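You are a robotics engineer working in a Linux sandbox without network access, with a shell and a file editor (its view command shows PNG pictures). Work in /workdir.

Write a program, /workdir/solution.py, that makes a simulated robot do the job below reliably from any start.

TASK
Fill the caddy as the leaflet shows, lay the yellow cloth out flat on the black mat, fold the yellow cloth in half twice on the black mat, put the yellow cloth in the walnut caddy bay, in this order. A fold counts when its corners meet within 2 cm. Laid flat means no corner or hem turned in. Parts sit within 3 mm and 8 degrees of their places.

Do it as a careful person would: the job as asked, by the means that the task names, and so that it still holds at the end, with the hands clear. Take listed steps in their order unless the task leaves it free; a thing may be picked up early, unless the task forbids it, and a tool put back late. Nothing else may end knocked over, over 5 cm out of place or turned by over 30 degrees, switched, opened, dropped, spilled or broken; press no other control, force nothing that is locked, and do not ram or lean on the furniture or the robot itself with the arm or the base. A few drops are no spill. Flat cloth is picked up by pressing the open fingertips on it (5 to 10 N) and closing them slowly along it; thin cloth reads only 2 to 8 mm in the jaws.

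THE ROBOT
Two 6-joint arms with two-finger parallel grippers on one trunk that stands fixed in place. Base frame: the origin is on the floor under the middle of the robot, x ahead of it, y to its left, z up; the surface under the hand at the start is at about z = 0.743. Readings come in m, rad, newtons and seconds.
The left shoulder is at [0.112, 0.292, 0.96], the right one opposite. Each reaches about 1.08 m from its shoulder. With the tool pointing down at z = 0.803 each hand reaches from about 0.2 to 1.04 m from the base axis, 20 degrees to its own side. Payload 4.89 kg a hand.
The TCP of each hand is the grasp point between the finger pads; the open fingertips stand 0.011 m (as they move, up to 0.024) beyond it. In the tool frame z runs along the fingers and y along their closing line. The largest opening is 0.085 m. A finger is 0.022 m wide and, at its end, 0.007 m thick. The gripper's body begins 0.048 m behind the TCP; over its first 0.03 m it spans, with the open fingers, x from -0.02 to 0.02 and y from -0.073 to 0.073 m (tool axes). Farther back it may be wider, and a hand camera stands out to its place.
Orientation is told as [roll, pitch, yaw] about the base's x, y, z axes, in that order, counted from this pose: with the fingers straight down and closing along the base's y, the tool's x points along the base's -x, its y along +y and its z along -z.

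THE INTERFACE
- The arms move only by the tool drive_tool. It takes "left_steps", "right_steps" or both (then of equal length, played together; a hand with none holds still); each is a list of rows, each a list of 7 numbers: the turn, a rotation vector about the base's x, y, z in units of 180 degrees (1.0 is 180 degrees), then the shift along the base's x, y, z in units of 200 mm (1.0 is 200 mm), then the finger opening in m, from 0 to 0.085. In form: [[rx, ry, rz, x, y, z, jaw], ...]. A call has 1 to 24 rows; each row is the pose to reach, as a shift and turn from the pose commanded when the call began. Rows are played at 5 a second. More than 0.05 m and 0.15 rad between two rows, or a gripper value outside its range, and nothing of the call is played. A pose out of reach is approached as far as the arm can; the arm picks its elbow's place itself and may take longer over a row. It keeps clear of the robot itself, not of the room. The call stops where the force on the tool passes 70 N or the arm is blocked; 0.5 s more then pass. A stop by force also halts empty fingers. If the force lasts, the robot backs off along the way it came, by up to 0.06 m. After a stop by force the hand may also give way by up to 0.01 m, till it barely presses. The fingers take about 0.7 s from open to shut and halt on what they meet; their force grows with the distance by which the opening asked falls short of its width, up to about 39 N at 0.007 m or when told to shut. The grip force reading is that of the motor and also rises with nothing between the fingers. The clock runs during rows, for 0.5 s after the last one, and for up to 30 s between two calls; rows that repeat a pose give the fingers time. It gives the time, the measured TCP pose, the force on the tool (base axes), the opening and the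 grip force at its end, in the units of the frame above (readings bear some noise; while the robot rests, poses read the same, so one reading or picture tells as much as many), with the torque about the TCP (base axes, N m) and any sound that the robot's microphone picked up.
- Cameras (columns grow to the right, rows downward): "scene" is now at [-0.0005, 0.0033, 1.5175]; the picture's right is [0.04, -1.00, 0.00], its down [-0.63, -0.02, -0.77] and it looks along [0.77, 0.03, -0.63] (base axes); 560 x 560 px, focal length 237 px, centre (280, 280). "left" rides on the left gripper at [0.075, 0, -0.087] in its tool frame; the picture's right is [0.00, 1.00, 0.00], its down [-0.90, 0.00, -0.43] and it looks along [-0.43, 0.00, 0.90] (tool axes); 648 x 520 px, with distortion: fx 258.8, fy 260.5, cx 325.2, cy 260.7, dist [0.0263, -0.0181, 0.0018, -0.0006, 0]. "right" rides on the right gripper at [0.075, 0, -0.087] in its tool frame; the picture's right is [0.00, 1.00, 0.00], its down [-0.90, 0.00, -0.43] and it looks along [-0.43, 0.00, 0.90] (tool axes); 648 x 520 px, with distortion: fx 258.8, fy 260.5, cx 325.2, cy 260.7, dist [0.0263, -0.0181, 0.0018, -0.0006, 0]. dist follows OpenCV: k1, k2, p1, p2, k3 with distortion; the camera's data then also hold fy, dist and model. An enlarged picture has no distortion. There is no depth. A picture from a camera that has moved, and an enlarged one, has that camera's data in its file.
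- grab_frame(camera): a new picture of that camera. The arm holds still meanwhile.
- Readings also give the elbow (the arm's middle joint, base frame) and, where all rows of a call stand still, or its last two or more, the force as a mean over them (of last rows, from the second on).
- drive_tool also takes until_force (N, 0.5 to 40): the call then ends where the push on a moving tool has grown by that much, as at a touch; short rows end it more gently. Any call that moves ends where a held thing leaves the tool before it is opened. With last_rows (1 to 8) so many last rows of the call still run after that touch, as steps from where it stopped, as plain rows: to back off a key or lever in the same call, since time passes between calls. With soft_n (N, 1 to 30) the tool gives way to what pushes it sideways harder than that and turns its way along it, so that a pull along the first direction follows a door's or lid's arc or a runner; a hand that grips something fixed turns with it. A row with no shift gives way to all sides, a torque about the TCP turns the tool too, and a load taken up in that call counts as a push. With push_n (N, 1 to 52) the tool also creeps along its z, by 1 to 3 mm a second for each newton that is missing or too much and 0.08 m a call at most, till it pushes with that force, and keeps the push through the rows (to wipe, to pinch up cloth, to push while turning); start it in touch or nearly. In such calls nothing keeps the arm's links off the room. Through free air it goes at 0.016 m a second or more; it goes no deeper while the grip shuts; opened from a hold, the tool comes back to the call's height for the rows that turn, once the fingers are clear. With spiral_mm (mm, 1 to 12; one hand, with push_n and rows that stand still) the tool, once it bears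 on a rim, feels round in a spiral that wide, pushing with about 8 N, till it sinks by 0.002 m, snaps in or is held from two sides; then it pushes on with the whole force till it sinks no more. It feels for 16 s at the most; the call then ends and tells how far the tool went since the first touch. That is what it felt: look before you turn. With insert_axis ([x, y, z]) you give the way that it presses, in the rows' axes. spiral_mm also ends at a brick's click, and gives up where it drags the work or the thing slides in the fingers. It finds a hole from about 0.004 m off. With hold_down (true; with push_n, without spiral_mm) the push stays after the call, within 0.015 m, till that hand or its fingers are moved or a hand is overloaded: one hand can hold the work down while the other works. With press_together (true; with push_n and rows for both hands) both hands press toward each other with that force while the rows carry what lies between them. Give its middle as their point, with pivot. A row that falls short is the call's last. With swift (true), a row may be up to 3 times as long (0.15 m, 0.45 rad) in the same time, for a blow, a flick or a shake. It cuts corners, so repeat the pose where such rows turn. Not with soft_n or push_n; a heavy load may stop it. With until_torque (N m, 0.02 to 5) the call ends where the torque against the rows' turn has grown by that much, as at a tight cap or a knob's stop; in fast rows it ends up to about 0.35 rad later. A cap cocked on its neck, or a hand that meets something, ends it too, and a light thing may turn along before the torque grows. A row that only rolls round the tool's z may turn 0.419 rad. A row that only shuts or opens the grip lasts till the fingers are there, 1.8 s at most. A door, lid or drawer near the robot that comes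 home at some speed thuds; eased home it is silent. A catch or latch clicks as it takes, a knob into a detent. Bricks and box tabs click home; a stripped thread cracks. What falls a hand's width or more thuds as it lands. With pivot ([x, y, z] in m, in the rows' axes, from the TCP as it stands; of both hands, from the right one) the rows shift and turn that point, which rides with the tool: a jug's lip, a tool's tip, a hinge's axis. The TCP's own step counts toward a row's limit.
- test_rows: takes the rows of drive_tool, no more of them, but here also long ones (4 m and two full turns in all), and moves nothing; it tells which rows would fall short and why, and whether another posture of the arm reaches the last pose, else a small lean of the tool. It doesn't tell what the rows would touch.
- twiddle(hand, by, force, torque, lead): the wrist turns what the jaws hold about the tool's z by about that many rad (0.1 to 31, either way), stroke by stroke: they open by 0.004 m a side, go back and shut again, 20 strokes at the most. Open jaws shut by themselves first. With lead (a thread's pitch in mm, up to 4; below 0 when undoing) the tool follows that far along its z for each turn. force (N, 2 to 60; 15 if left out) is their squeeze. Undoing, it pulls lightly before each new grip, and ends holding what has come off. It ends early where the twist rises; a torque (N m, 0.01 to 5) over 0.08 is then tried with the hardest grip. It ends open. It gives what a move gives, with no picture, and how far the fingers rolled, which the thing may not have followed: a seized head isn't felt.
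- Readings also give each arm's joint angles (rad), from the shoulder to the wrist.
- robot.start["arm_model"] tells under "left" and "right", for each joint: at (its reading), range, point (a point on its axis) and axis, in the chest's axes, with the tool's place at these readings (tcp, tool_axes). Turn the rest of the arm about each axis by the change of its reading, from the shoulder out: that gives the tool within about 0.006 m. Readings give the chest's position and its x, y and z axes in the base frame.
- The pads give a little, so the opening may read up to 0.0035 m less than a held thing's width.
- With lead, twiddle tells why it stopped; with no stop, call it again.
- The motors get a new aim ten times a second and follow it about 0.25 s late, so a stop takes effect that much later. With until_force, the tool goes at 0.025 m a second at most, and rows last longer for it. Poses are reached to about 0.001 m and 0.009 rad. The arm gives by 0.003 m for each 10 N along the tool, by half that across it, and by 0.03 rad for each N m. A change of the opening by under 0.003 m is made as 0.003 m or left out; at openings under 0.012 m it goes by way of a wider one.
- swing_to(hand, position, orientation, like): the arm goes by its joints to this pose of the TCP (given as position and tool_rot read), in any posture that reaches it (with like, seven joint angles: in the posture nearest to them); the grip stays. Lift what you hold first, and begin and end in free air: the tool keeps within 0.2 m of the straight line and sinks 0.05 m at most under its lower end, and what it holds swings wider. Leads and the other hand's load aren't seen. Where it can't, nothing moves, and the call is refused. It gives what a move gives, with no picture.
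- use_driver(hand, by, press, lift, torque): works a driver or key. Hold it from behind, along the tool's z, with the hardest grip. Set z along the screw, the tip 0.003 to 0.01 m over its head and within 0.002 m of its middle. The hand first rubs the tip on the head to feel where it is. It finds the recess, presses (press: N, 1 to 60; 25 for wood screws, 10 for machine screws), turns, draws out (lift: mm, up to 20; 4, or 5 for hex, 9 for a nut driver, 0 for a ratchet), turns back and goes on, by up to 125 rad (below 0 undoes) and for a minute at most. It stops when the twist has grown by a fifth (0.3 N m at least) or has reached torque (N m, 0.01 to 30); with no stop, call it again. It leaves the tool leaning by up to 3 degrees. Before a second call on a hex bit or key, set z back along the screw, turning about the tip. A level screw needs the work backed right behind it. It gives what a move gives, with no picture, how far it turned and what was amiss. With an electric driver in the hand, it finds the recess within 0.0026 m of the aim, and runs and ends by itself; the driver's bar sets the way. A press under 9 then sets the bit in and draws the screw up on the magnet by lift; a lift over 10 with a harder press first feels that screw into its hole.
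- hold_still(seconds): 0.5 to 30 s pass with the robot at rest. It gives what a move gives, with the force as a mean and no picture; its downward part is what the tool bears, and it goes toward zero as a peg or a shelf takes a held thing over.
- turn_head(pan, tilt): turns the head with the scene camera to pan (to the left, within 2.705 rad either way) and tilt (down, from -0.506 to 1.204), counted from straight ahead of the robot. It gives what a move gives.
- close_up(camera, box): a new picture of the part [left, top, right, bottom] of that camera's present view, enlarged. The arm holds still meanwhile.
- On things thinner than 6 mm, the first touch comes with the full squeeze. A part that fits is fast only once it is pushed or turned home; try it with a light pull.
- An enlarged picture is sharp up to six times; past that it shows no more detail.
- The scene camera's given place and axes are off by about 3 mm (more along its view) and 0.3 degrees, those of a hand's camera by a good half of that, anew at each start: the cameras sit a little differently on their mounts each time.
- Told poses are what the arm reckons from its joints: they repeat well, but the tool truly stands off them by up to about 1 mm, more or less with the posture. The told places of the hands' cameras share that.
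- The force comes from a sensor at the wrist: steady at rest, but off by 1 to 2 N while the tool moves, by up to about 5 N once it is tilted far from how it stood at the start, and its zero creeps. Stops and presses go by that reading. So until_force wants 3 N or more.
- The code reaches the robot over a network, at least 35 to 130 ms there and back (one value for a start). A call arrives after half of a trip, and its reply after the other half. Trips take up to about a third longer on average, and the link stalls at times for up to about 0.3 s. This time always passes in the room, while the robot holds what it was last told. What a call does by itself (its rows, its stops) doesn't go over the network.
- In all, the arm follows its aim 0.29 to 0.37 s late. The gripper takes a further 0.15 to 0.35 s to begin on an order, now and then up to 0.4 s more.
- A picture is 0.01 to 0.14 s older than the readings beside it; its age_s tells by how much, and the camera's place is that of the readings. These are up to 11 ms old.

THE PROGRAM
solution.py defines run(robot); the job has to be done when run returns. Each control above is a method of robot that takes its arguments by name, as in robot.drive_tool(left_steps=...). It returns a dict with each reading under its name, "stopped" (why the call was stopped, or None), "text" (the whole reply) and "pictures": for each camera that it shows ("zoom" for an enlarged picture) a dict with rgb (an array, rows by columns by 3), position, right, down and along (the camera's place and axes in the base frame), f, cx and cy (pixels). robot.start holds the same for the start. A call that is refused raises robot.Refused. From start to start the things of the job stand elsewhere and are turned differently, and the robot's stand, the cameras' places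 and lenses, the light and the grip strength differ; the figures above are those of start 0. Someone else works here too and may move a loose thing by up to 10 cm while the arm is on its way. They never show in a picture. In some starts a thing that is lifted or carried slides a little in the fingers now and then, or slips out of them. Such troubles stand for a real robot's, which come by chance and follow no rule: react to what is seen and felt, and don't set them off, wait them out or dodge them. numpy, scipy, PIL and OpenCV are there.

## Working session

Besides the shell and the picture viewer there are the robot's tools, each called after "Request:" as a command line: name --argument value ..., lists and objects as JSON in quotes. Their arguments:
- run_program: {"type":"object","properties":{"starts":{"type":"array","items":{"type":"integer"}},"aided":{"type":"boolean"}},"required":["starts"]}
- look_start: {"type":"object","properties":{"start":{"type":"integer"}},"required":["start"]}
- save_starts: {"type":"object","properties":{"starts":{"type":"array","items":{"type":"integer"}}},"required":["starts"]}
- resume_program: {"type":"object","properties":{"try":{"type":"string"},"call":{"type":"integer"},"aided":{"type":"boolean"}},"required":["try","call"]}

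Start 0 reads:
time: 0.0
left_position: [0.5031, 0.4567, 1.0362]
left_tool_rot: [0.0, 0.0, 0.0]
left_wrist_force: [0.0, 0.0, 0.0]
left_moment: [0.0, 0.0, 0.0]
left_width: 0.0851
left_grasp_force: 0.1
left_joint angles: [-0.389, -0.129, 0.0, 1.965, 1.838, 1.571, -0.389]
left_elbow: [0.012, 0.3931, 1.381]
right_position: [0.5596, -0.015, 1.0288]
right_tool_rot: [0.0, 0.0, 0.0]
right_wrist_force: [0.0, 0.0, 0.0]
right_moment: [0.0, 0.0, 0.0]
right_width: 0.0851
right_grasp_force: 0.0
right_joint angles: [0.471, 0.353, 0.0, 1.443, 1.798, 1.571, 0.471]
right_elbow: [0.188, -0.3469, 1.3591]
chest position: [-0.0001, -0.0001, 0.9599]
chest axes: [[1.0, -0.0004, 0.0], [0.0004, 1.0, 0.0], [0.0, 0.0, 1.0]]
head pan, tilt: [0.038, 0.684]
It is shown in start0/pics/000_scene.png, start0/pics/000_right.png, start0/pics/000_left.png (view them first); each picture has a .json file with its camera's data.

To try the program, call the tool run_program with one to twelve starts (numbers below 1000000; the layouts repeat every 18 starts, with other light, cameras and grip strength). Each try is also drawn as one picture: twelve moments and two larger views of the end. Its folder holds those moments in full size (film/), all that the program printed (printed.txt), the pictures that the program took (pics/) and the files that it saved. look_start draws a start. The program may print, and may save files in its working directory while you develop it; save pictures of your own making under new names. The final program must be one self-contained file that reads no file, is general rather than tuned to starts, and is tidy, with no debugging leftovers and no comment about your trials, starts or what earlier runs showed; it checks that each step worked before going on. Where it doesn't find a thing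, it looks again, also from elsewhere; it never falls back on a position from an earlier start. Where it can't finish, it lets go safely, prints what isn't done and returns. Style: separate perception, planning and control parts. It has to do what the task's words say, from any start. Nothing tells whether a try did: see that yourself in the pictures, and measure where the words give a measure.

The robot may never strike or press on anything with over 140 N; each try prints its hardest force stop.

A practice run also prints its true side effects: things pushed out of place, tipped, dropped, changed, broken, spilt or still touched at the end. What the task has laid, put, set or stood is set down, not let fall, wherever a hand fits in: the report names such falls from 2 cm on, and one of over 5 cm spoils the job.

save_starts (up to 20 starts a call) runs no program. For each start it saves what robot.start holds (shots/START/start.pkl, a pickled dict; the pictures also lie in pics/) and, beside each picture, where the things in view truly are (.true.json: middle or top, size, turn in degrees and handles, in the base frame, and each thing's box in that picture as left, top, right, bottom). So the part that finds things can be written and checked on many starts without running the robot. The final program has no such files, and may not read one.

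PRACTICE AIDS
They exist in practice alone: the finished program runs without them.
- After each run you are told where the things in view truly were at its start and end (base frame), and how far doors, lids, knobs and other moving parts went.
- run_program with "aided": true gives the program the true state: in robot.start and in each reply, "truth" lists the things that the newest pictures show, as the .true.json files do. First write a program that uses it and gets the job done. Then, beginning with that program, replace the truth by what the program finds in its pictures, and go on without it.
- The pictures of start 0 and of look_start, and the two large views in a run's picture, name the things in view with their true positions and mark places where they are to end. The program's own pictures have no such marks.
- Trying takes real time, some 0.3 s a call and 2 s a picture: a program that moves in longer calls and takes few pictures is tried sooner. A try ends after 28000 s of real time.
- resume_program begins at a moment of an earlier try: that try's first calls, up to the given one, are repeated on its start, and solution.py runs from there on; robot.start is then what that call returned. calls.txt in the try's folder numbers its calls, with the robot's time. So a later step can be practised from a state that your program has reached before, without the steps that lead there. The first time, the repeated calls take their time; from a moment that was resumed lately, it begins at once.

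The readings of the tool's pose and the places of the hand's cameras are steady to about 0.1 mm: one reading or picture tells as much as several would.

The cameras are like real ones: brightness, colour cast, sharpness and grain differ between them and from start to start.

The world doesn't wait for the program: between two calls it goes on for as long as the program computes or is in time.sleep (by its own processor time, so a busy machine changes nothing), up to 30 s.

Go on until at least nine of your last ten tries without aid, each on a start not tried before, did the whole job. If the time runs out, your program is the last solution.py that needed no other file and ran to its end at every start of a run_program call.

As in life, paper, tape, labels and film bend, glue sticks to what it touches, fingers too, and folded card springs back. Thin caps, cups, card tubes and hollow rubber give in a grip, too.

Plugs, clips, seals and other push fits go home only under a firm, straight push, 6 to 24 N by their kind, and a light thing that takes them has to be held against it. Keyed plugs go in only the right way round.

```bash
cd /workdir; ls -laR . | head -50; cat start0/pics/*.json; nproc; free -g; python3 -c "import sys, cv2, numpy, scipy; print(sys.version, cv2.__version__, numpy.__version__, scipy.__version__)"; pip list 2>/dev/null
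```

```text
.:
total 16
drwxr-xr-x  4 agent agent 4096 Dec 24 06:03 .
drwxr-xr-x 22 root  root  4096 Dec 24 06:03 ..
drwxr-xr-x  2 agent agent 4096 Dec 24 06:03 pics
drwxr-xr-x  3 agent agent 4096 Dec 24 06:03 start0

./pics:
total 8
drwxr-xr-x 2 agent agent 4096 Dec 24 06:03 .
drwxr-xr-x 4 agent agent 4096 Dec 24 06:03 ..

./start0:
total 12
drwxr-xr-x 3 agent agent 4096 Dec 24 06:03 .
drwxr-xr-x 4 agent agent 4096 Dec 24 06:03 ..
drwxr-xr-x 2 agent agent 4096 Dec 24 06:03 pics

./start0/pics:
total 1232
drwxr-xr-x 2 agent agent   4096 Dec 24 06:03 .
drwxr-xr-x 3 agent agent   4096 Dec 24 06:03 ..
-rw-r--r-- 1 agent agent    273 Jan  1  1970 000_left.json
-rw-r--r-- 1 agent agent 392175 Jan  1  1970 000_left.png
-rw-r--r-- 1 agent agent    274 Jan  1  1970 000_right.json
-rw-r--r-- 1 agent agent 434124 Jan  1  1970 000_right.png
-rw-r--r-- 1 agent agent    197 Jan  1  1970 000_scene.json
-rw-r--r-- 1 agent agent 410581 Jan  1  1970 000_scene.png
{"position": [0.4285, 0.4565, 1.1252], "right": [0.0009, 1.0, -0.0006], "down": [0.9019, -0.0006, 0.432], "along": [0.432, -0.001, -0.9019], "f": 258.8, "cx": 325.2, "cy": 260.7, "fy": 260.5, "dist": [0.0263, -0.0181, 0.0018, -0.0006, 0], "model": "radial", "age_s": 0.036}{"position": [0.4849, -0.0149, 1.1161], "right": [0.0004, 1.0, -0.0009], "down": [0.9017, -0.0, 0.4325], "along": [0.4325, -0.0009, -0.9017], "f": 258.8, "cx": 325.2, "cy": 260.7, "fy": 260.5, "dist": [0.0263, -0.0181, 0.0018, -0.0006, 0], "model": "radial", "age_s": 0.044}{"position": [-0.0005, 0.0033, 1.5175], "right": [0.0387, -0.9992, 0.0], "down": [-0.6318, -0.0245, -0.7748], "along": [0.7742, 0.03, -0.6323], "f": 236.7, "cx": 280.0, "cy": 280.0, "age_s": 0.053}2
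               total        used        free      shared  buff/cache   available
Mem:               3           0           3           0           0           3
Swap:              0           0           0
3.13.15 (main, Aug  5 2026, 12:25:43) [GCC 15.3.0] 4.12.0 2.3.5 1.16.1
```

View /workdir/start0/pics/000_scene.png

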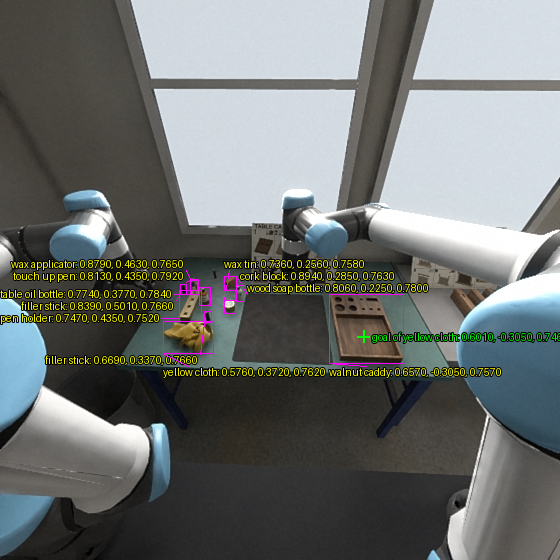

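View /workdir/start0/pics/000_right.png

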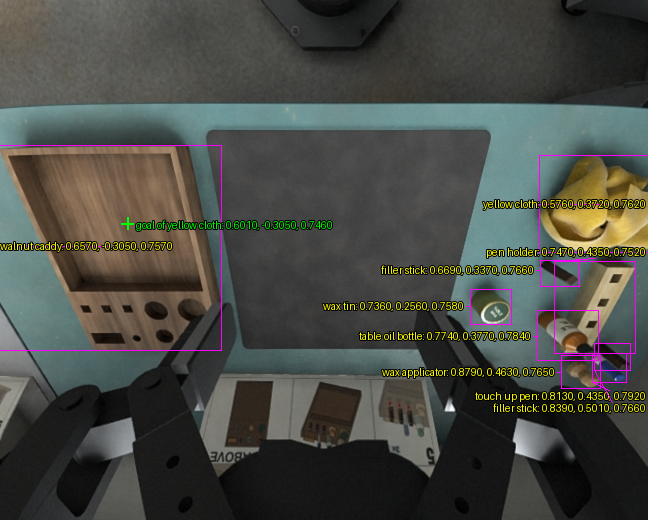

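View /workdir/start0/pics/000_left.png

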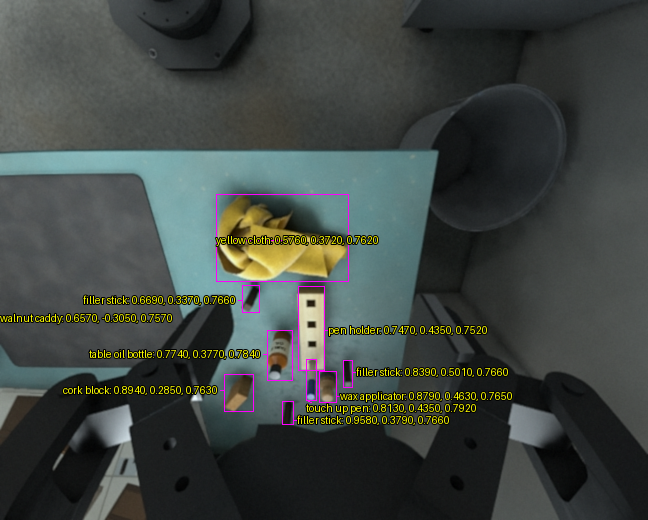

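Request:
save_starts --starts '[0,1,2,3,4,5,6,7,8,9,10,11,12,13,14,15,16,17]'

```text
shots/0: start.pkl, pics/000_scene.true.json, pics/000_right.true.json, pics/000_left.true.json
shots/1: start.pkl, pics/000_scene.true.json, pics/000_right.true.json, pics/000_left.true.json
shots/2: start.pkl, pics/000_scene.true.json, pics/000_right.true.json, pics/000_left.true.json
shots/3: start.pkl, pics/000_scene.true.json, pics/000_right.true.json, pics/000_left.true.json
shots/4: start.pkl, pics/000_scene.true.json, pics/000_right.true.json, pics/000_left.true.json
shots/5: start.pkl, pics/000_scene.true.json, pics/000_right.true.json, pics/000_left.true.json
shots/6: start.pkl, pics/000_scene.true.json, pics/000_right.true.json, pics/000_left.true.json
shots/7: start.pkl, pics/000_scene.true.json, pics/000_right.true.json, pics/000_left.true.json
shots/8: start.pkl, pics/000_scene.true.json, pics/000_right.true.json, pics/000_left.true.json
shots/9: start.pkl, pics/000_scene.true.json, pics/000_right.true.json, pics/000_left.true.json
shots/10: start.pkl, pics/000_scene.true.json, pics/000_right.true.json, pics/000_left.true.json
shots/11: start.pkl, pics/000_scene.true.json, pics/000_right.true.json, pics/000_left.true.json
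shots/12: start.pkl, pics/000_scene.true.json, pics/000_right.true.json, pics/000_left.true.json
shots/13: start.pkl, pics/000_scene.true.json, pics/000_right.true.json, pics/000_left.true.json
shots/14: start.pkl, pics/000_scene.true.json, pics/000_right.true.json, pics/000_left.true.json
shots/15: start.pkl, pics/000_scene.true.json, pics/000_right.true.json, pics/000_left.true.json
shots/16: start.pkl, pics/000_scene.true.json, pics/000_right.true.json, pics/000_left.true.json
shots/17: start.pkl, pics/000_scene.true.json, pics/000_right.true.json, pics/000_left.true.json
```

Request:
look_start --start 1

```text
time: 0.0
left_position: [0.5614, 0.3603, 1.0105]
left_tool_rot: [0.0, 0.0, -0.002]
left_wrist_force: [0.0, 0.0, 0.0]
left_moment: [0.0, 0.0, 0.0]
left_width: 0.0851
left_grasp_force: 0.0
left_joint angles: [-0.15, 0.042, 0.0, 1.873, 1.915, 1.571, -0.152]
left_elbow: [0.079, 0.4161, 1.385]
right_position: [0.5366, -0.1642, 1.0901]
right_tool_rot: [0.001, -0.002, 0.0]
right_wrist_force: [0.0, 0.0, 0.0]
right_moment: [0.0, 0.0, 0.0]
right_width: 0.0851
right_grasp_force: 0.1
right_joint angles: [0.243, 0.082, 0.0, 1.62, 1.705, 1.571, 0.243]
right_elbow: [0.0919, -0.4049, 1.384]
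chest position: [-0.0, -0.0001, 0.9602]
chest axes: [[1.0, -0.0004, 0.0], [0.0004, 1.0, 0.0], [0.0, 0.0, 1.0]]
head pan, tilt: [0.038, 0.78]
pictures: runs/002_start1/pics/000_scene.png, runs/002_start1/pics/000_right.png, runs/002_start1/pics/000_left.png
```

```bash
cd /workdir; cat shots/0/pics/000_scene.true.json; echo; python3 -c "
import pickle
d=pickle.load(open('shots/0/start.pkl','rb'))
for k,v in d.items():
    if k=='pictures':
        for c,p in v.items(): print(c,{a:(b.shape if hasattr(b,'shape') and b.ndim>1 else b) for a,b in p.items()})
    else: print(k,repr(v))
"; ls shots/0/pics
```

```text
{"time_s": 0.0, "things": [{"name": "table oil bottle", "centre": [0.774, 0.377, 0.784], "size": [0.034, 0.034, 0.088], "yaw": -178.0, "tilt": 0, "foot_top_z": [0.74, 0.828], "box": [199, 287, 210, 305]}, {"name": "wood soap bottle", "centre": [0.806, 0.225, 0.78], "size": [0.028, 0.028, 0.08], "yaw": -103.0, "tilt": 0, "foot_top_z": [0.74, 0.82], "box": [236, 285, 243, 301]}, {"name": "touch up pen", "centre": [0.813, 0.435, 0.792], "size": [0.014, 0.014, 0.088], "yaw": -90.0, "tilt": 0, "foot_top_z": [0.748, 0.836], "box": [190, 280, 197, 294]}, {"name": "cork block", "centre": [0.894, 0.285, 0.763], "size": [0.05, 0.022, 0.046], "yaw": 140.0, "tilt": 0, "foot_top_z": [0.74, 0.786], "box": [224, 276, 236, 290]}, {"name": "wax tin", "centre": [0.736, 0.256, 0.758], "size": [0.046, 0.046, 0.036], "yaw": 47.0, "tilt": 0, "foot_top_z": [0.74, 0.776], "box": [224, 300, 235, 313]}, {"name": "wax applicator", "centre": [0.879, 0.463, 0.765], "size": [0.035, 0.035, 0.05], "yaw": 92.0, "tilt": 0, "foot_top_z": [0.74, 0.79], "box": [190, 279, 198, 290]}, {"name": "filler stick", "centre": [0.839, 0.501, 0.766], "size": [0.013, 0.013, 0.052], "yaw": -176.0, "tilt": 0, "foot_top_z":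 [0.74, 0.792], "box": [180, 284, 186, 294]}, {"name": "filler stick", "centre": [0.669, 0.337, 0.766], "size": [0.013, 0.013, 0.052], "yaw": -126.0, "tilt": 0, "foot_top_z": [0.74, 0.792], "box": [204, 311, 211, 322]}, {"name": "filler stick", "centre": [0.958, 0.379, 0.766], "size": [0.013, 0.013, 0.052], "yaw": -73.0, "tilt": 0, "foot_top_z": [0.74, 0.792]}, {"name": "yellow cloth", "centre": [0.576, 0.372, 0.762], "corners": [[0.596, 0.297, 0.754], [0.634, 0.467, 0.746], [0.579, 0.494, 0.744], [0.509, 0.332, 0.741]], "top_z": 0.804, "own_corners": [[0.529, 0.411, 0.741], [0.563, 0.317, 0.741], [0.535, 0.358, 0.789], [0.609, 0.491, 0.741]], "lies_open": 0.2, "box": [163, 321, 213, 353]}, {"name": "black mat", "top": [0.662, 0.015, 0.743], "size": [0.37, 0.37], "yaw": -90.0}, {"name": "walnut caddy bay", "top": [0.601, -0.305, 0.746], "size": [0.204, 0.196], "yaw": -90.0}, {"name": "pen holder", "centre": [0.747, 0.435, 0.752], "size": [0.044, 0.17, 0.024], "yaw": -90.0, "tilt": 0, "foot_top_z": [0.74, 0.764], "box": [179, 290, 201, 321]}, {"name": "walnut caddy", "centre": [0.657, -0.305, 0.757], "size": [0.22, 0.324, 0.034], "yaw": -90.0, "tilt": 0, "foot_top_z": [0.74, 0.774], "box": [329, 294, 403, 363]}]}
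stopped None
text 'time: 0.0\nleft_position: [0.5031, 0.4567, 1.0362]\nleft_tool_rot: [0.0, 0.0, 0.0]\nleft_wrist_force: [0.0, 0.0, 0.0]\nleft_moment: [0.0, 0.0, 0.0]\nleft_width: 0.0851\nleft_grasp_force: 0.1\nleft_joint angles: [-0.389, -0.129, 0.0, 1.965, 1.838, 1.571, -0.389]\nleft_elbow: [0.012, 0.3931, 1.381]\nright_position: [0.5596, -0.015, 1.0288]\nright_tool_rot: [0.0, 0.0, 0.0]\nright_wrist_force: [0.0, 0.0, 0.0]\nright_moment: [0.0, 0.0, 0.0]\nright_width: 0.0851\nright_grasp_force: 0.0\nright_joint angles: [0.471, 0.353, 0.0, 1.443, 1.798, 1.571, 0.471]\nright_elbow: [0.188, -0.3469, 1.3591]\nchest position: [-0.0001, -0.0001, 0.9599]\nchest axes: [[1.0, -0.0004, 0.0], [0.0004, 1.0, 0.0], [0.0, 0.0, 1.0]]\nhead pan, tilt: [0.038, 0.684]'
time 0.0
left_position [0.5031, 0.4567, 1.0362]
left_tool_rot [0.0, 0.0, 0.0]
left_wrist_force [0.0, 0.0, 0.0]
left_moment [0.0, 0.0, 0.0]
left_width 0.0851
left_grasp_force 0.1
left_joint angles [-0.389, -0.129, 0.0, 1.965, 1.838, 1.571, -0.389]
left_elbow [0.012, 0.3931, 1.381]
right_position [0.5596, -0.015, 1.0288]
right_tool_rot [0.0, 0.0, 0.0]
right_wrist_force [0.0, 0.0, 0.0]
right_moment [0.0, 0.0, 0.0]
right_width 0.0851
right_grasp_force 0.0
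right_joint angles [0.471, 0.353, 0.0, 1.443, 1.798, 1.571, 0.471]
right_elbow [0.188, -0.3469, 1.3591]
chest position [-0.0001, -0.0001, 0.9599]
chest axes [[1.0, -0.0004, 0.0], [0.0004, 1.0, 0.0], [0.0, 0.0, 1.0]]
head pan, tilt [0.038, 0.684]
scene {'position': array([-5.0000e-04,  3.3000e-03,  1.5175e+00]), 'right': array([ 0.0387, -0.9992,  0.    ]), 'down': array([-0.6318, -0.0245, -0.7748]), 'along': array([ 0.7742,  0.03  , -0.6323]), 'f': 236.7, 'cx': 280.0, 'cy': 280.0, 'age_s': 0.053, 'rgb': (560, 560, 3)}
right {'position': array([ 0.4849, -0.0149,  1.1161]), 'right': array([ 4.e-04,  1.e+00, -9.e-04]), 'down': array([ 0.9017, -0.    ,  0.4325]), 'along': array([ 4.325e-01, -9.000e-04, -9.017e-01]), 'f': 258.8, 'cx': 325.2, 'cy': 260.7, 'fy': 260.5, 'dist': array([ 0.0263, -0.0181,  0.0018, -0.0006,  0.    ]), 'model': 'radial', 'age_s': 0.044, 'rgb': (520, 648, 3)}
left {'position': array([0.4285, 0.4565, 1.1252]), 'right': array([ 9.e-04,  1.e+00, -6.e-04]), 'down': array([ 9.019e-01, -6.000e-04,  4.320e-01]), 'along': array([ 0.432 , -0.001 , -0.9019]), 'f': 258.8, 'cx': 325.2, 'cy': 260.7, 'fy': 260.5, 'dist': array([ 0.0263, -0.0181,  0.0018, -0.0006,  0.    ]), 'model': 'radial', 'age_s': 0.036, 'rgb': (520, 648, 3)}
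arm_model {'left': {'at': [-0.38956, -0.12846, 0.0, 1.96576, 1.83731, 1.57045, -0.38973], 'range': [[-2.96706, 2.96706], [-1.65806, 1.95477], [0.0, 0.0], [0.03491, 2.86234], [-1.15192, 4.76475], [-2.96706, 2.96706], [-3.05433, 3.05433]], 'point': [[0.06, 0.42, 0.0], [0.1124, 0.2923, 0.0], [0.1124, 0.2923, 0.0], [0.0123, 0.3928, 0.4215], [0.3621, 0.5364, 0.3183], [0.4104, 0.4189, 0.3183], [0.5029, 0.4569, 0.2183]], 'axis': [[0.0, 0.0, -1.0], [-0.3797, 0.9251, 0.0], [0.0, 0.0, 0.0], [-0.3797, 0.9251, 0.0], [0.3797, -0.9251, 0.0], [0.9251, 0.3797, 0.0001], [-0.0002, 0.0002, 1.0]], 'slides': [False, False, False, False, False, False, False], 'tcp': [0.5029, 0.4569, 0.0763], 'tool_axes': [[-1.0, 0.0003, -0.0002], [0.0003, 1.0, -0.0002], [0.0002, -0.0002, -1.0]]}, 'right': {'at': [0.47141, 0.35325, 0.0, 1.44391, 1.79786, 1.57097, 0.47159], 'range': [[-2.96706, 2.96706], [-1.65806, 1.95477], [0.0, 0.0], [0.03491, 2.86234], [-1.15192, 4.76475], [-2.96706, 2.96706], [-3.05433, 3.05433]], 'point': [[0.06, -0.42, 0.0], [-0.0027, -0.2971, 0.0], [-0.0027, -0.2971, 0.0], [0.1878, -0.347, 0.3987], [0.5282, -0.1735, 0.3108], [0.4705, -0.0603, 0.3108], [0.5596, -0.0149, 0.2108]], 'axis': [[0.0, 0.0, 1.0], [-0.4542, 0.8909, 0.0], [0.0, 0.0, 0.0], [-0.4542, 0.8909, 0.0], [0.4542, -0.8909, 0.0], [-0.8909, -0.4542, -0.0007], [0.0007, 0.0001, -1.0]], 'slides': [False, False, False, False, False, False, False], 'tcp': [0.5598, -0.0149, 0.0688], 'tool_axes': [[-1.0, 0.0002, -0.0007], [0.0002, 1.0, 0.0001], [0.0007, 0.0001, -1.0]]}}
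000_left.json
000_left.png
000_left.true.json
000_right.json
000_right.png
000_right.true.json
000_scene.json
000_scene.png
000_scene.true.json
```

View /workdir/runs/002_start1/pics/000_scene.png

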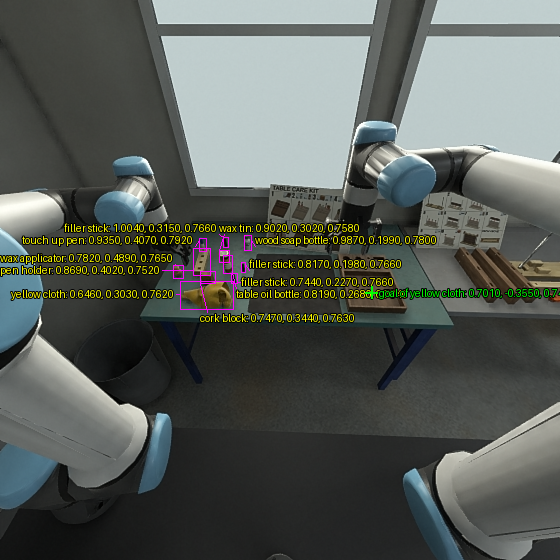

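```bash
cd /workdir; cat > tab.py <<'E'
import json,pickle,numpy as np
for s in range(18):
    T={}
    seen=set()
    L=[]
    for c in ['scene','left','right']:
        for t in json.load(open(f'shots/{s}/pics/000_{c}.true.json'))['things']:
            k=(t['name'],tuple(t.get('centre',t.get('top'))))
            if k not in seen: seen.add(k); L.append(t)
    d=pickle.load(open(f'shots/{s}/start.pkl','rb'))
    print('==',s,d['left_position'],d['right_position'],d['head pan, tilt'],d['chest position'], d['pictures']['scene']['f'],d['pictures']['left']['f'],d['pictures']['right']['f'])
    for t in sorted(L,key=lambda t:t['name']):
        print('   ',t['name'],t.get('centre',t.get('top')),t.get('size'),t.get('yaw'),t.get('foot_top_z',''),t.get('lies_open',''),t.get('top_z',''))
E
python3 tab.py | head -150
python3 -c "
import pickle,numpy as np
from PIL import Image
ims=[pickle.load(open(f'shots/{s}/start.pkl','rb'))['pictures']['scene']['rgb'][150:400,100:500] for s in range(18)]
Image.fromarray(np.vstack([np.hstack(ims[i*3:i*3+3]) for i in range(6)])).save('pics/m.png')"
```

```text
== 0 [0.5031, 0.4567, 1.0362] [0.5596, -0.015, 1.0288] [0.038, 0.684] [-0.0001, -0.0001, 0.9599] 236.7 258.8 258.8
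    black mat [0.662, 0.015, 0.743] [0.37, 0.37] -90.0   
    cork block [0.894, 0.285, 0.763] [0.05, 0.022, 0.046] 140.0 [0.74, 0.786]  
    filler stick [0.839, 0.501, 0.766] [0.013, 0.013, 0.052] -176.0 [0.74, 0.792]  
    filler stick [0.669, 0.337, 0.766] [0.013, 0.013, 0.052] -126.0 [0.74, 0.792]  
    filler stick [0.958, 0.379, 0.766] [0.013, 0.013, 0.052] -73.0 [0.74, 0.792]  
    pen holder [0.747, 0.435, 0.752] [0.044, 0.17, 0.024] -90.0 [0.74, 0.764]  
    table oil bottle [0.774, 0.377, 0.784] [0.034, 0.034, 0.088] -178.0 [0.74, 0.828]  
    touch up pen [0.813, 0.435, 0.792] [0.014, 0.014, 0.088] -90.0 [0.748, 0.836]  
    walnut caddy [0.657, -0.305, 0.757] [0.22, 0.324, 0.034] -90.0 [0.74, 0.774]  
    walnut caddy bay [0.601, -0.305, 0.746] [0.204, 0.196] -90.0   
    wax applicator [0.879, 0.463, 0.765] [0.035, 0.035, 0.05] 92.0 [0.74, 0.79]  
    wax tin [0.736, 0.256, 0.758] [0.046, 0.046, 0.036] 47.0 [0.74, 0.776]  
    wood soap bottle [0.806, 0.225, 0.78] [0.028, 0.028, 0.08] -103.0 [0.74, 0.82]  
    yellow cloth [0.576, 0.372, 0.762] None None  0.2 0.804
== 1 [0.5614, 0.3603, 1.0105] [0.5366, -0.1642, 1.0901] [0.038, 0.78] [-0.0, -0.0001, 0.9602] 242.7 258.8 258.8
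    black mat [0.762, -0.035, 0.743] [0.37, 0.37] -90.0   
    cork block [0.747, 0.344, 0.763] [0.05, 0.022, 0.046] 76.0 [0.74, 0.786]  
    filler stick [0.817, 0.198, 0.766] [0.013, 0.013, 0.052] 110.0 [0.74, 0.792]  
    filler stick [1.004, 0.315, 0.766] [0.013, 0.013, 0.052] 0.0 [0.74, 0.792]  
    filler stick [0.744, 0.227, 0.766] [0.013, 0.013, 0.052] 28.0 [0.74, 0.792]  
    pen holder [0.869, 0.402, 0.752] [0.044, 0.17, 0.024] -85.0 [0.74, 0.764]  
    table oil bottle [0.819, 0.268, 0.784] [0.034, 0.034, 0.088] -45.0 [0.74, 0.828]  
    touch up pen [0.935, 0.407, 0.792] [0.014, 0.014, 0.088] -85.0 [0.748, 0.836]  
    walnut caddy bay [0.701, -0.355, 0.746] [0.204, 0.196] -90.0   
    wax applicator [0.782, 0.489, 0.765] [0.035, 0.035, 0.05] -156.0 [0.74, 0.79]  
    wax tin [0.902, 0.302, 0.758] [0.046, 0.046, 0.036] 49.0 [0.74, 0.776]  
    wood soap bottle [0.987, 0.199, 0.78] [0.028, 0.028, 0.08] -168.0 [0.74, 0.82]  
    yellow cloth [0.646, 0.303, 0.762] None None  0.2 0.797
== 2 [0.5607, 0.4657, 1.0643] [0.5992, -0.0982, 0.9981] [0.119, 0.654] [-0.0003, 0.0001, 0.96] 242.1 258.8 258.8
    black mat [0.712, 0.015, 0.743] [0.37, 0.37] -90.0   
    cork block [0.758, 0.248, 0.763] [0.05, 0.022, 0.046] -162.0 [0.74, 0.786]  
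    filler stick [0.941, 0.3, 0.766] [0.013, 0.013, 0.052] -3.0 [0.74, 0.792]  
    filler stick [0.666, 0.214, 0.766] [0.013, 0.013, 0.052] 40.0 [0.74, 0.792]  
    filler stick [0.682, 0.325, 0.766] [0.013, 0.013, 0.052] 131.0 [0.74, 0.792]  
    pen holder [0.795, 0.44, 0.752] [0.044, 0.17, 0.024] -92.0 [0.74, 0.764]  
    table oil bottle [0.676, 0.273, 0.784] [0.034, 0.034, 0.088] 155.0 [0.74, 0.828]  
    touch up pen [0.861, 0.437, 0.792] [0.014, 0.014, 0.088] -92.0 [0.748, 0.836]  
    walnut caddy [0.707, -0.305, 0.757] [0.22, 0.324, 0.034] -90.0 [0.74, 0.774]  
    walnut caddy bay [0.651, -0.305, 0.746] [0.204, 0.196] -90.0   
    wax applicator [0.926, 0.227, 0.765] [0.035, 0.035, 0.05] 72.0 [0.74, 0.79]  
    wax tin [0.691, 0.51, 0.758] [0.046, 0.046, 0.036] -178.0 [0.74, 0.776]  
    wood soap bottle [0.822, 0.381, 0.78] [0.028, 0.028, 0.08] -14.0 [0.74, 0.82]  
    yellow cloth [0.586, 0.376, 0.764] None None  0.22 0.811
== 3 [0.642, 0.4787, 1.033] [0.6239, -0.1138, 1.0599] [0.044, 0.656] [0.0001, -0.0, 0.9599] 236.9 258.8 258.8
    black mat [0.662, 0.015, 0.743] [0.37, 0.37] -90.0   
    cork block [0.743, 0.326, 0.763] [0.05, 0.022, 0.046] -26.0 [0.74, 0.786]  
    filler stick [0.923, 0.308, 0.766] [0.013, 0.013, 0.052] 73.0 [0.74, 0.792]  
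    filler stick [0.839, 0.513, 0.766] [0.013, 0.013, 0.052] 115.0 [0.74, 0.792]  
    filler stick [0.658, 0.227, 0.766] [0.013, 0.013, 0.052] 8.0 [0.74, 0.792]  
    leaflet [0.978, -0.08, 0.873] [0.42, 0.193, 0.265] -87.0 [0.74, 1.005]  
    pen holder [0.769, 0.415, 0.752] [0.044, 0.17, 0.024] -99.0 [0.74, 0.764]  
    table oil bottle [0.788, 0.533, 0.784] [0.034, 0.034, 0.088] 150.0 [0.74, 0.828]  
    touch up pen [0.834, 0.404, 0.792] [0.014, 0.014, 0.088] -99.0 [0.748, 0.836]  
    walnut caddy [0.657, -0.305, 0.757] [0.22, 0.324, 0.034] -90.0 [0.74, 0.774]  
    walnut caddy bay [0.601, -0.305, 0.746] [0.204, 0.196] -90.0   
    wax applicator [0.638, 0.325, 0.765] [0.035, 0.035, 0.05] 30.0 [0.74, 0.79]  
    wax tin [0.936, 0.218, 0.758] [0.046, 0.046, 0.036] 126.0 [0.74, 0.776]  
    wood soap bottle [0.946, 0.446, 0.78] [0.028, 0.028, 0.08] -131.0 [0.74, 0.82]  
    yellow cloth [0.555, 0.378, 0.766] None None  0.2 0.805
== 4 [0.5345, 0.3771, 1.0101] [0.5551, -0.0776, 1.0064] [0.089, 0.922] [0.0001, -0.0001, 0.9602] 251.8 258.8 258.8
    black mat [0.762, 0.065, 0.743] [0.37, 0.37] -90.0   
    cork block [0.78, 0.546, 0.763] [0.05, 0.022, 0.046] -55.0 [0.74, 0.786]  
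    filler stick [0.773, 0.304, 0.766] [0.013, 0.013, 0.052] 63.0 [0.74, 0.792]  
    filler stick [0.783, 0.27, 0.766] [0.013, 0.013, 0.052] 39.0 [0.74, 0.792]  
    filler stick [0.959, 0.348, 0.766] [0.013, 0.013, 0.052] 80.0 [0.74, 0.792]  
    pen holder [0.834, 0.459, 0.752] [0.044, 0.17, 0.024] -95.0 [0.74, 0.764]  
    table oil bottle [0.905, 0.586, 0.784] [0.034, 0.034, 0.088] 82.0 [0.74, 0.828]  
    touch up pen [0.899, 0.453, 0.792] [0.014, 0.014, 0.088] -95.0 [0.748, 0.836]  
    walnut caddy [0.757, -0.255, 0.757] [0.22, 0.324, 0.034] -90.0 [0.74, 0.774]  
    walnut caddy bay [0.701, -0.255, 0.746] [0.204, 0.196] -90.0   
    wax applicator [1.094, 0.406, 0.765] [0.035, 0.035, 0.05] 1.0 [0.74, 0.79]  
    wax tin [0.874, 0.313, 0.758] [0.046, 0.046, 0.036] -114.0 [0.74, 0.776]  
    wood soap bottle [0.968, 0.548, 0.78] [0.028, 0.028, 0.08] -161.0 [0.74, 0.82]  
    yellow cloth [0.699, 0.384, 0.762] None None  0.22 0.806
== 5 [0.6256, 0.3811, 1.0771] [0.5545, -0.0805, 1.0862] [0.065, 0.859] [0.0001, -0.0001, 0.9598] 247.7 258.8 258.8
    black mat [0.662, -0.035, 0.743] [0.37, 0.37] -90.0   
    cork block [0.773, 0.515, 0.763] [0.05, 0.022, 0.046] -38.0 [0.74, 0.786]  
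    filler stick [0.97, 0.258, 0.766] [0.013, 0.013, 0.052] -90.0 [0.74, 0.792]  
    filler stick [0.614, 0.299, 0.766] [0.013, 0.013, 0.052] -9.0 [0.74, 0.792]  
    filler stick [0.726, 0.291, 0.766] [0.013, 0.013, 0.052] 147.0 [0.74, 0.792]  
    pen holder [0.747, 0.385, 0.752] [0.044, 0.17, 0.024] -90.0 [0.74, 0.764]  
    table oil bottle [0.877, 0.402, 0.784] [0.034, 0.034, 0.088] 103.0 [0.74, 0.828]  
    touch up pen [0.813, 0.385, 0.792] [0.014, 0.014, 0.088] -90.0 [0.748, 0.836]  
    walnut caddy bay [0.601, -0.355, 0.746] [0.204, 0.196] -90.0   
    wax applicator [0.784, 0.453, 0.765] [0.035, 0.035, 0.05] 18.0 [0.74, 0.79]  
    wax tin [0.672, 0.198, 0.758] [0.046, 0.046, 0.036] 164.0 [0.74, 0.776]  
    wood soap bottle [0.802, 0.225, 0.78] [0.028, 0.028, 0.08] 101.0 [0.74, 0.82]  
    yellow cloth [0.53, 0.382, 0.759] None None  0.24 0.793
== 6 [0.5057, 0.3192, 1.0065] [0.557, -0.0683, 1.045] [0.028, 0.808] [-0.0001, 0.0002, 0.96] 271.7 258.8 258.8
    black mat [0.712, -0.035, 0.743] [0.37, 0.37] -90.0   
    cork block [1.002, 0.328, 0.763] [0.05, 0.022, 0.046] 175.0 [0.74, 0.786]  
    filler stick [0.844, 0.464, 0.746] [0.013, 0.013, 0.052] 6.0 [0.74, 0.753]  
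    filler stick [0.814, 0.255, 0.766] [0.013, 0.013, 0.052] 158.0 [0.74, 0.792]  
    filler stick [0.957, 0.209, 0.766] [0.013, 0.013, 0.052] -39.0 [0.74, 0.792]  
    table oil bottle [0.791, 0.485, 0.784] [0.034, 0.034, 0.088] 80.0 [0.74, 0.828]  
    touch up pen [0.956, 0.398, 0.792] [0.014, 0.014, 0.088] -90.0 [0.748, 0.836]  
    walnut caddy bay [0.651, -0.355, 0.746] [0.204, 0.196] -90.0   
    wax applicator [0.649, 0.487, 0.765] [0.035, 0.035, 0.05] -101.0 [0.74, 0.79]  
    wax tin [0.697, 0.238, 0.758] [0.046, 0.046, 0.036] -19.0 [0.74, 0.776]  
    wood soap bottle [0.807, 0.309, 0.78] [0.028, 0.028, 0.08] -165.0 [0.74, 0.82]  
    yellow cloth [0.591, 0.372, 0.76] None None  0.2 0.796
== 7 [0.4903, 0.3674, 1.0514] [0.5579, -0.0612, 1.0004] [0.024, 0.798] [-0.0, 0.0001, 0.9601] 227.5 258.8 258.8
    black mat [0.712, -0.035, 0.743] [0.37, 0.37] -90.0   
    cork block [0.705, 0.207, 0.763] [0.05, 0.022, 0.046] 9.0 [0.74, 0.786]  
    filler stick [0.678, 0.368, 0.766] [0.013, 0.013, 0.052] 109.0 [0.74, 0.792]  
    filler stick [1.014, 0.241, 0.766] [0.013, 0.013, 0.052] 129.0 [0.74, 0.792]  
    filler stick [0.888, 0.278, 0.766] [0.013, 0.013, 0.052] -31.0 [0.74, 0.792]  
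    pen holder [0.813, 0.374, 0.752] [0.044, 0.17, 0.024] -95.0 [0.74, 0.764]  
    table oil bottle [0.924, 0.218, 0.784] [0.034, 0.034, 0.088] -105.0 [0.74, 0.828]  
    touch up pen [0.879, 0.368, 0.792] [0.014, 0.014, 0.088] -95.0 [0.748, 0.836]  
    walnut caddy [0.707, -0.355, 0.757] [0.22, 0.324, 0.034] -90.0 [0.74, 0.774]  
    walnut caddy bay [0.651, -0.355, 0.746] [0.204, 0.196] -90.0   
    wax applicator [0.59, 0.474, 0.765] [0.035, 0.035, 0.05] 46.0 [0.74, 0.79]  
    wax tin [0.801, 0.515, 0.758] [0.046, 0.046, 0.036] -91.0 [0.74, 0.776]  
    wood soap bottle [0.758, 0.45, 0.78] [0.028, 0.028, 0.08] 32.0 [0.74, 0.82]  
    yellow cloth [0.573, 0.309, 0.76] None None  0.19 0.793
== 8 [0.4795, 0.3543, 1.0112] [0.5425, -0.1421, 1.0781] [0.049, 0.855] [0.0002, -0.0, 0.9601] 246.6 258.8 258.8
    black mat [0.512, -0.035, 0.743] [0.37, 0.37] -90.0   
    cork block [0.798, 0.331, 0.763] [0.05, 0.022, 0.046] -123.0 [0.74, 0.786]  
    filler stick [0.712, 0.256, 0.766] [0.013, 0.013, 0.052] -99.0 [0.74, 0.792]  
    filler stick [0.671, 0.19, 0.766] [0.013, 0.013, 0.052] 4.0 [0.74, 0.792]  
    filler stick [0.579, 0.269, 0.766] [0.013, 0.013, 0.052] 42.0 [0.74, 0.792]  
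    leaflet [0.828, -0.119, 0.873] [0.42, 0.193, 0.265] -97.0 [0.74, 1.005]  
    pen holder [0.607, 0.341, 0.752] [0.044, 0.17, 0.024] -78.0 [0.74, 0.764]  
    table oil bottle [0.582, 0.193, 0.784] [0.034, 0.034, 0.088] -130.0 [0.74, 0.828]  
    touch up pen [0.672, 0.354, 0.792] [0.014, 0.014, 0.088] -78.0 [0.748, 0.836]  
    walnut caddy [0.507, -0.355, 0.757] [0.22, 0.324, 0.034] -90.0 [0.74, 0.774]  
    walnut caddy bay [0.451, -0.355, 0.746] [0.204, 0.196] -90.0   
    wax applicator [0.789, 0.426, 0.765] [0.035, 0.035, 0.05] -138.0 [0.74, 0.79]  
    wax tin [0.746, 0.197, 0.758] [0.046, 0.046, 0.036] -132.0 [0.74, 0.776]  
    wood soap bottle [0.822, 0.211, 0.78] [0.028, 0.028, 0.08] -160.0 [0.74, 0.82]  
    yellow cloth [0.397, 0.36, 0.76] None None  0.24 0.791
== 9 [0.6377, 0.4455, 1.002] [0.55, -0.109, 1.0652] [0.035, 0.668] [0.0, 0.0, 0.9599] 236.1 258.8 258.8
    black mat [0.812, 0.015, 0.743] [0.37, 0.37] -90.0   
    cork block [1.065, 0.285, 0.763] [0.05, 0.022, 0.046] 70.0 [0.74, 0.786]  
    filler stick [0.902, 0.287, 0.766] [0.013, 0.013, 0.052] -119.0 [0.74, 0.792]  
    filler stick [0.772, 0.278, 0.766] [0.013, 0.013, 0.052] -164.0 [0.74, 0.792]  
    pen holder [0.951, 0.439, 0.752] [0.044, 0.17, 0.024] -85.0 [0.74, 0.764]  
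    table oil bottle [0.969, 0.293, 0.784] [0.034, 0.034, 0.088] 84.0 [0.74, 0.828]  
    touch up pen [1.017, 0.445, 0.792] [0.014, 0.014, 0.088] -85.0 [0.748, 0.836]  
    walnut caddy bay [0.751, -0.305, 0.746] [0.204, 0.196] -90.0   
    wax applicator [0.86, 0.351, 0.765] [0.035, 0.035, 0.05] 169.0 [0.74, 0.79]  
    wax tin [0.834, 0.245, 0.758] [0.046, 0.046, 0.036] -10.0 [0.74, 0.776]  
    wood soap bottle [0.787, 0.509, 0.78] [0.028, 0.028, 0.08] 154.0 [0.74, 0.82]  
    yellow cloth [0.683, 0.343, 0.76] None None  0.22 0.792
== 10 [0.5382, 0.3692, 1.0386] [0.5572, -0.0629, 1.0079] [0.037, 0.581] [-0.0001, 0.0002, 0.9597] 252.1 258.8 258.8
    black mat [0.812, 0.015, 0.743] [0.37, 0.37] -90.0   
    cork block [1.027, 0.347, 0.763] [0.05, 0.022, 0.046] -23.0 [0.74, 0.786]  
    filler stick [0.917, 0.395, 0.766] [0.013, 0.013, 0.052] 99.0 [0.74, 0.792]  
```

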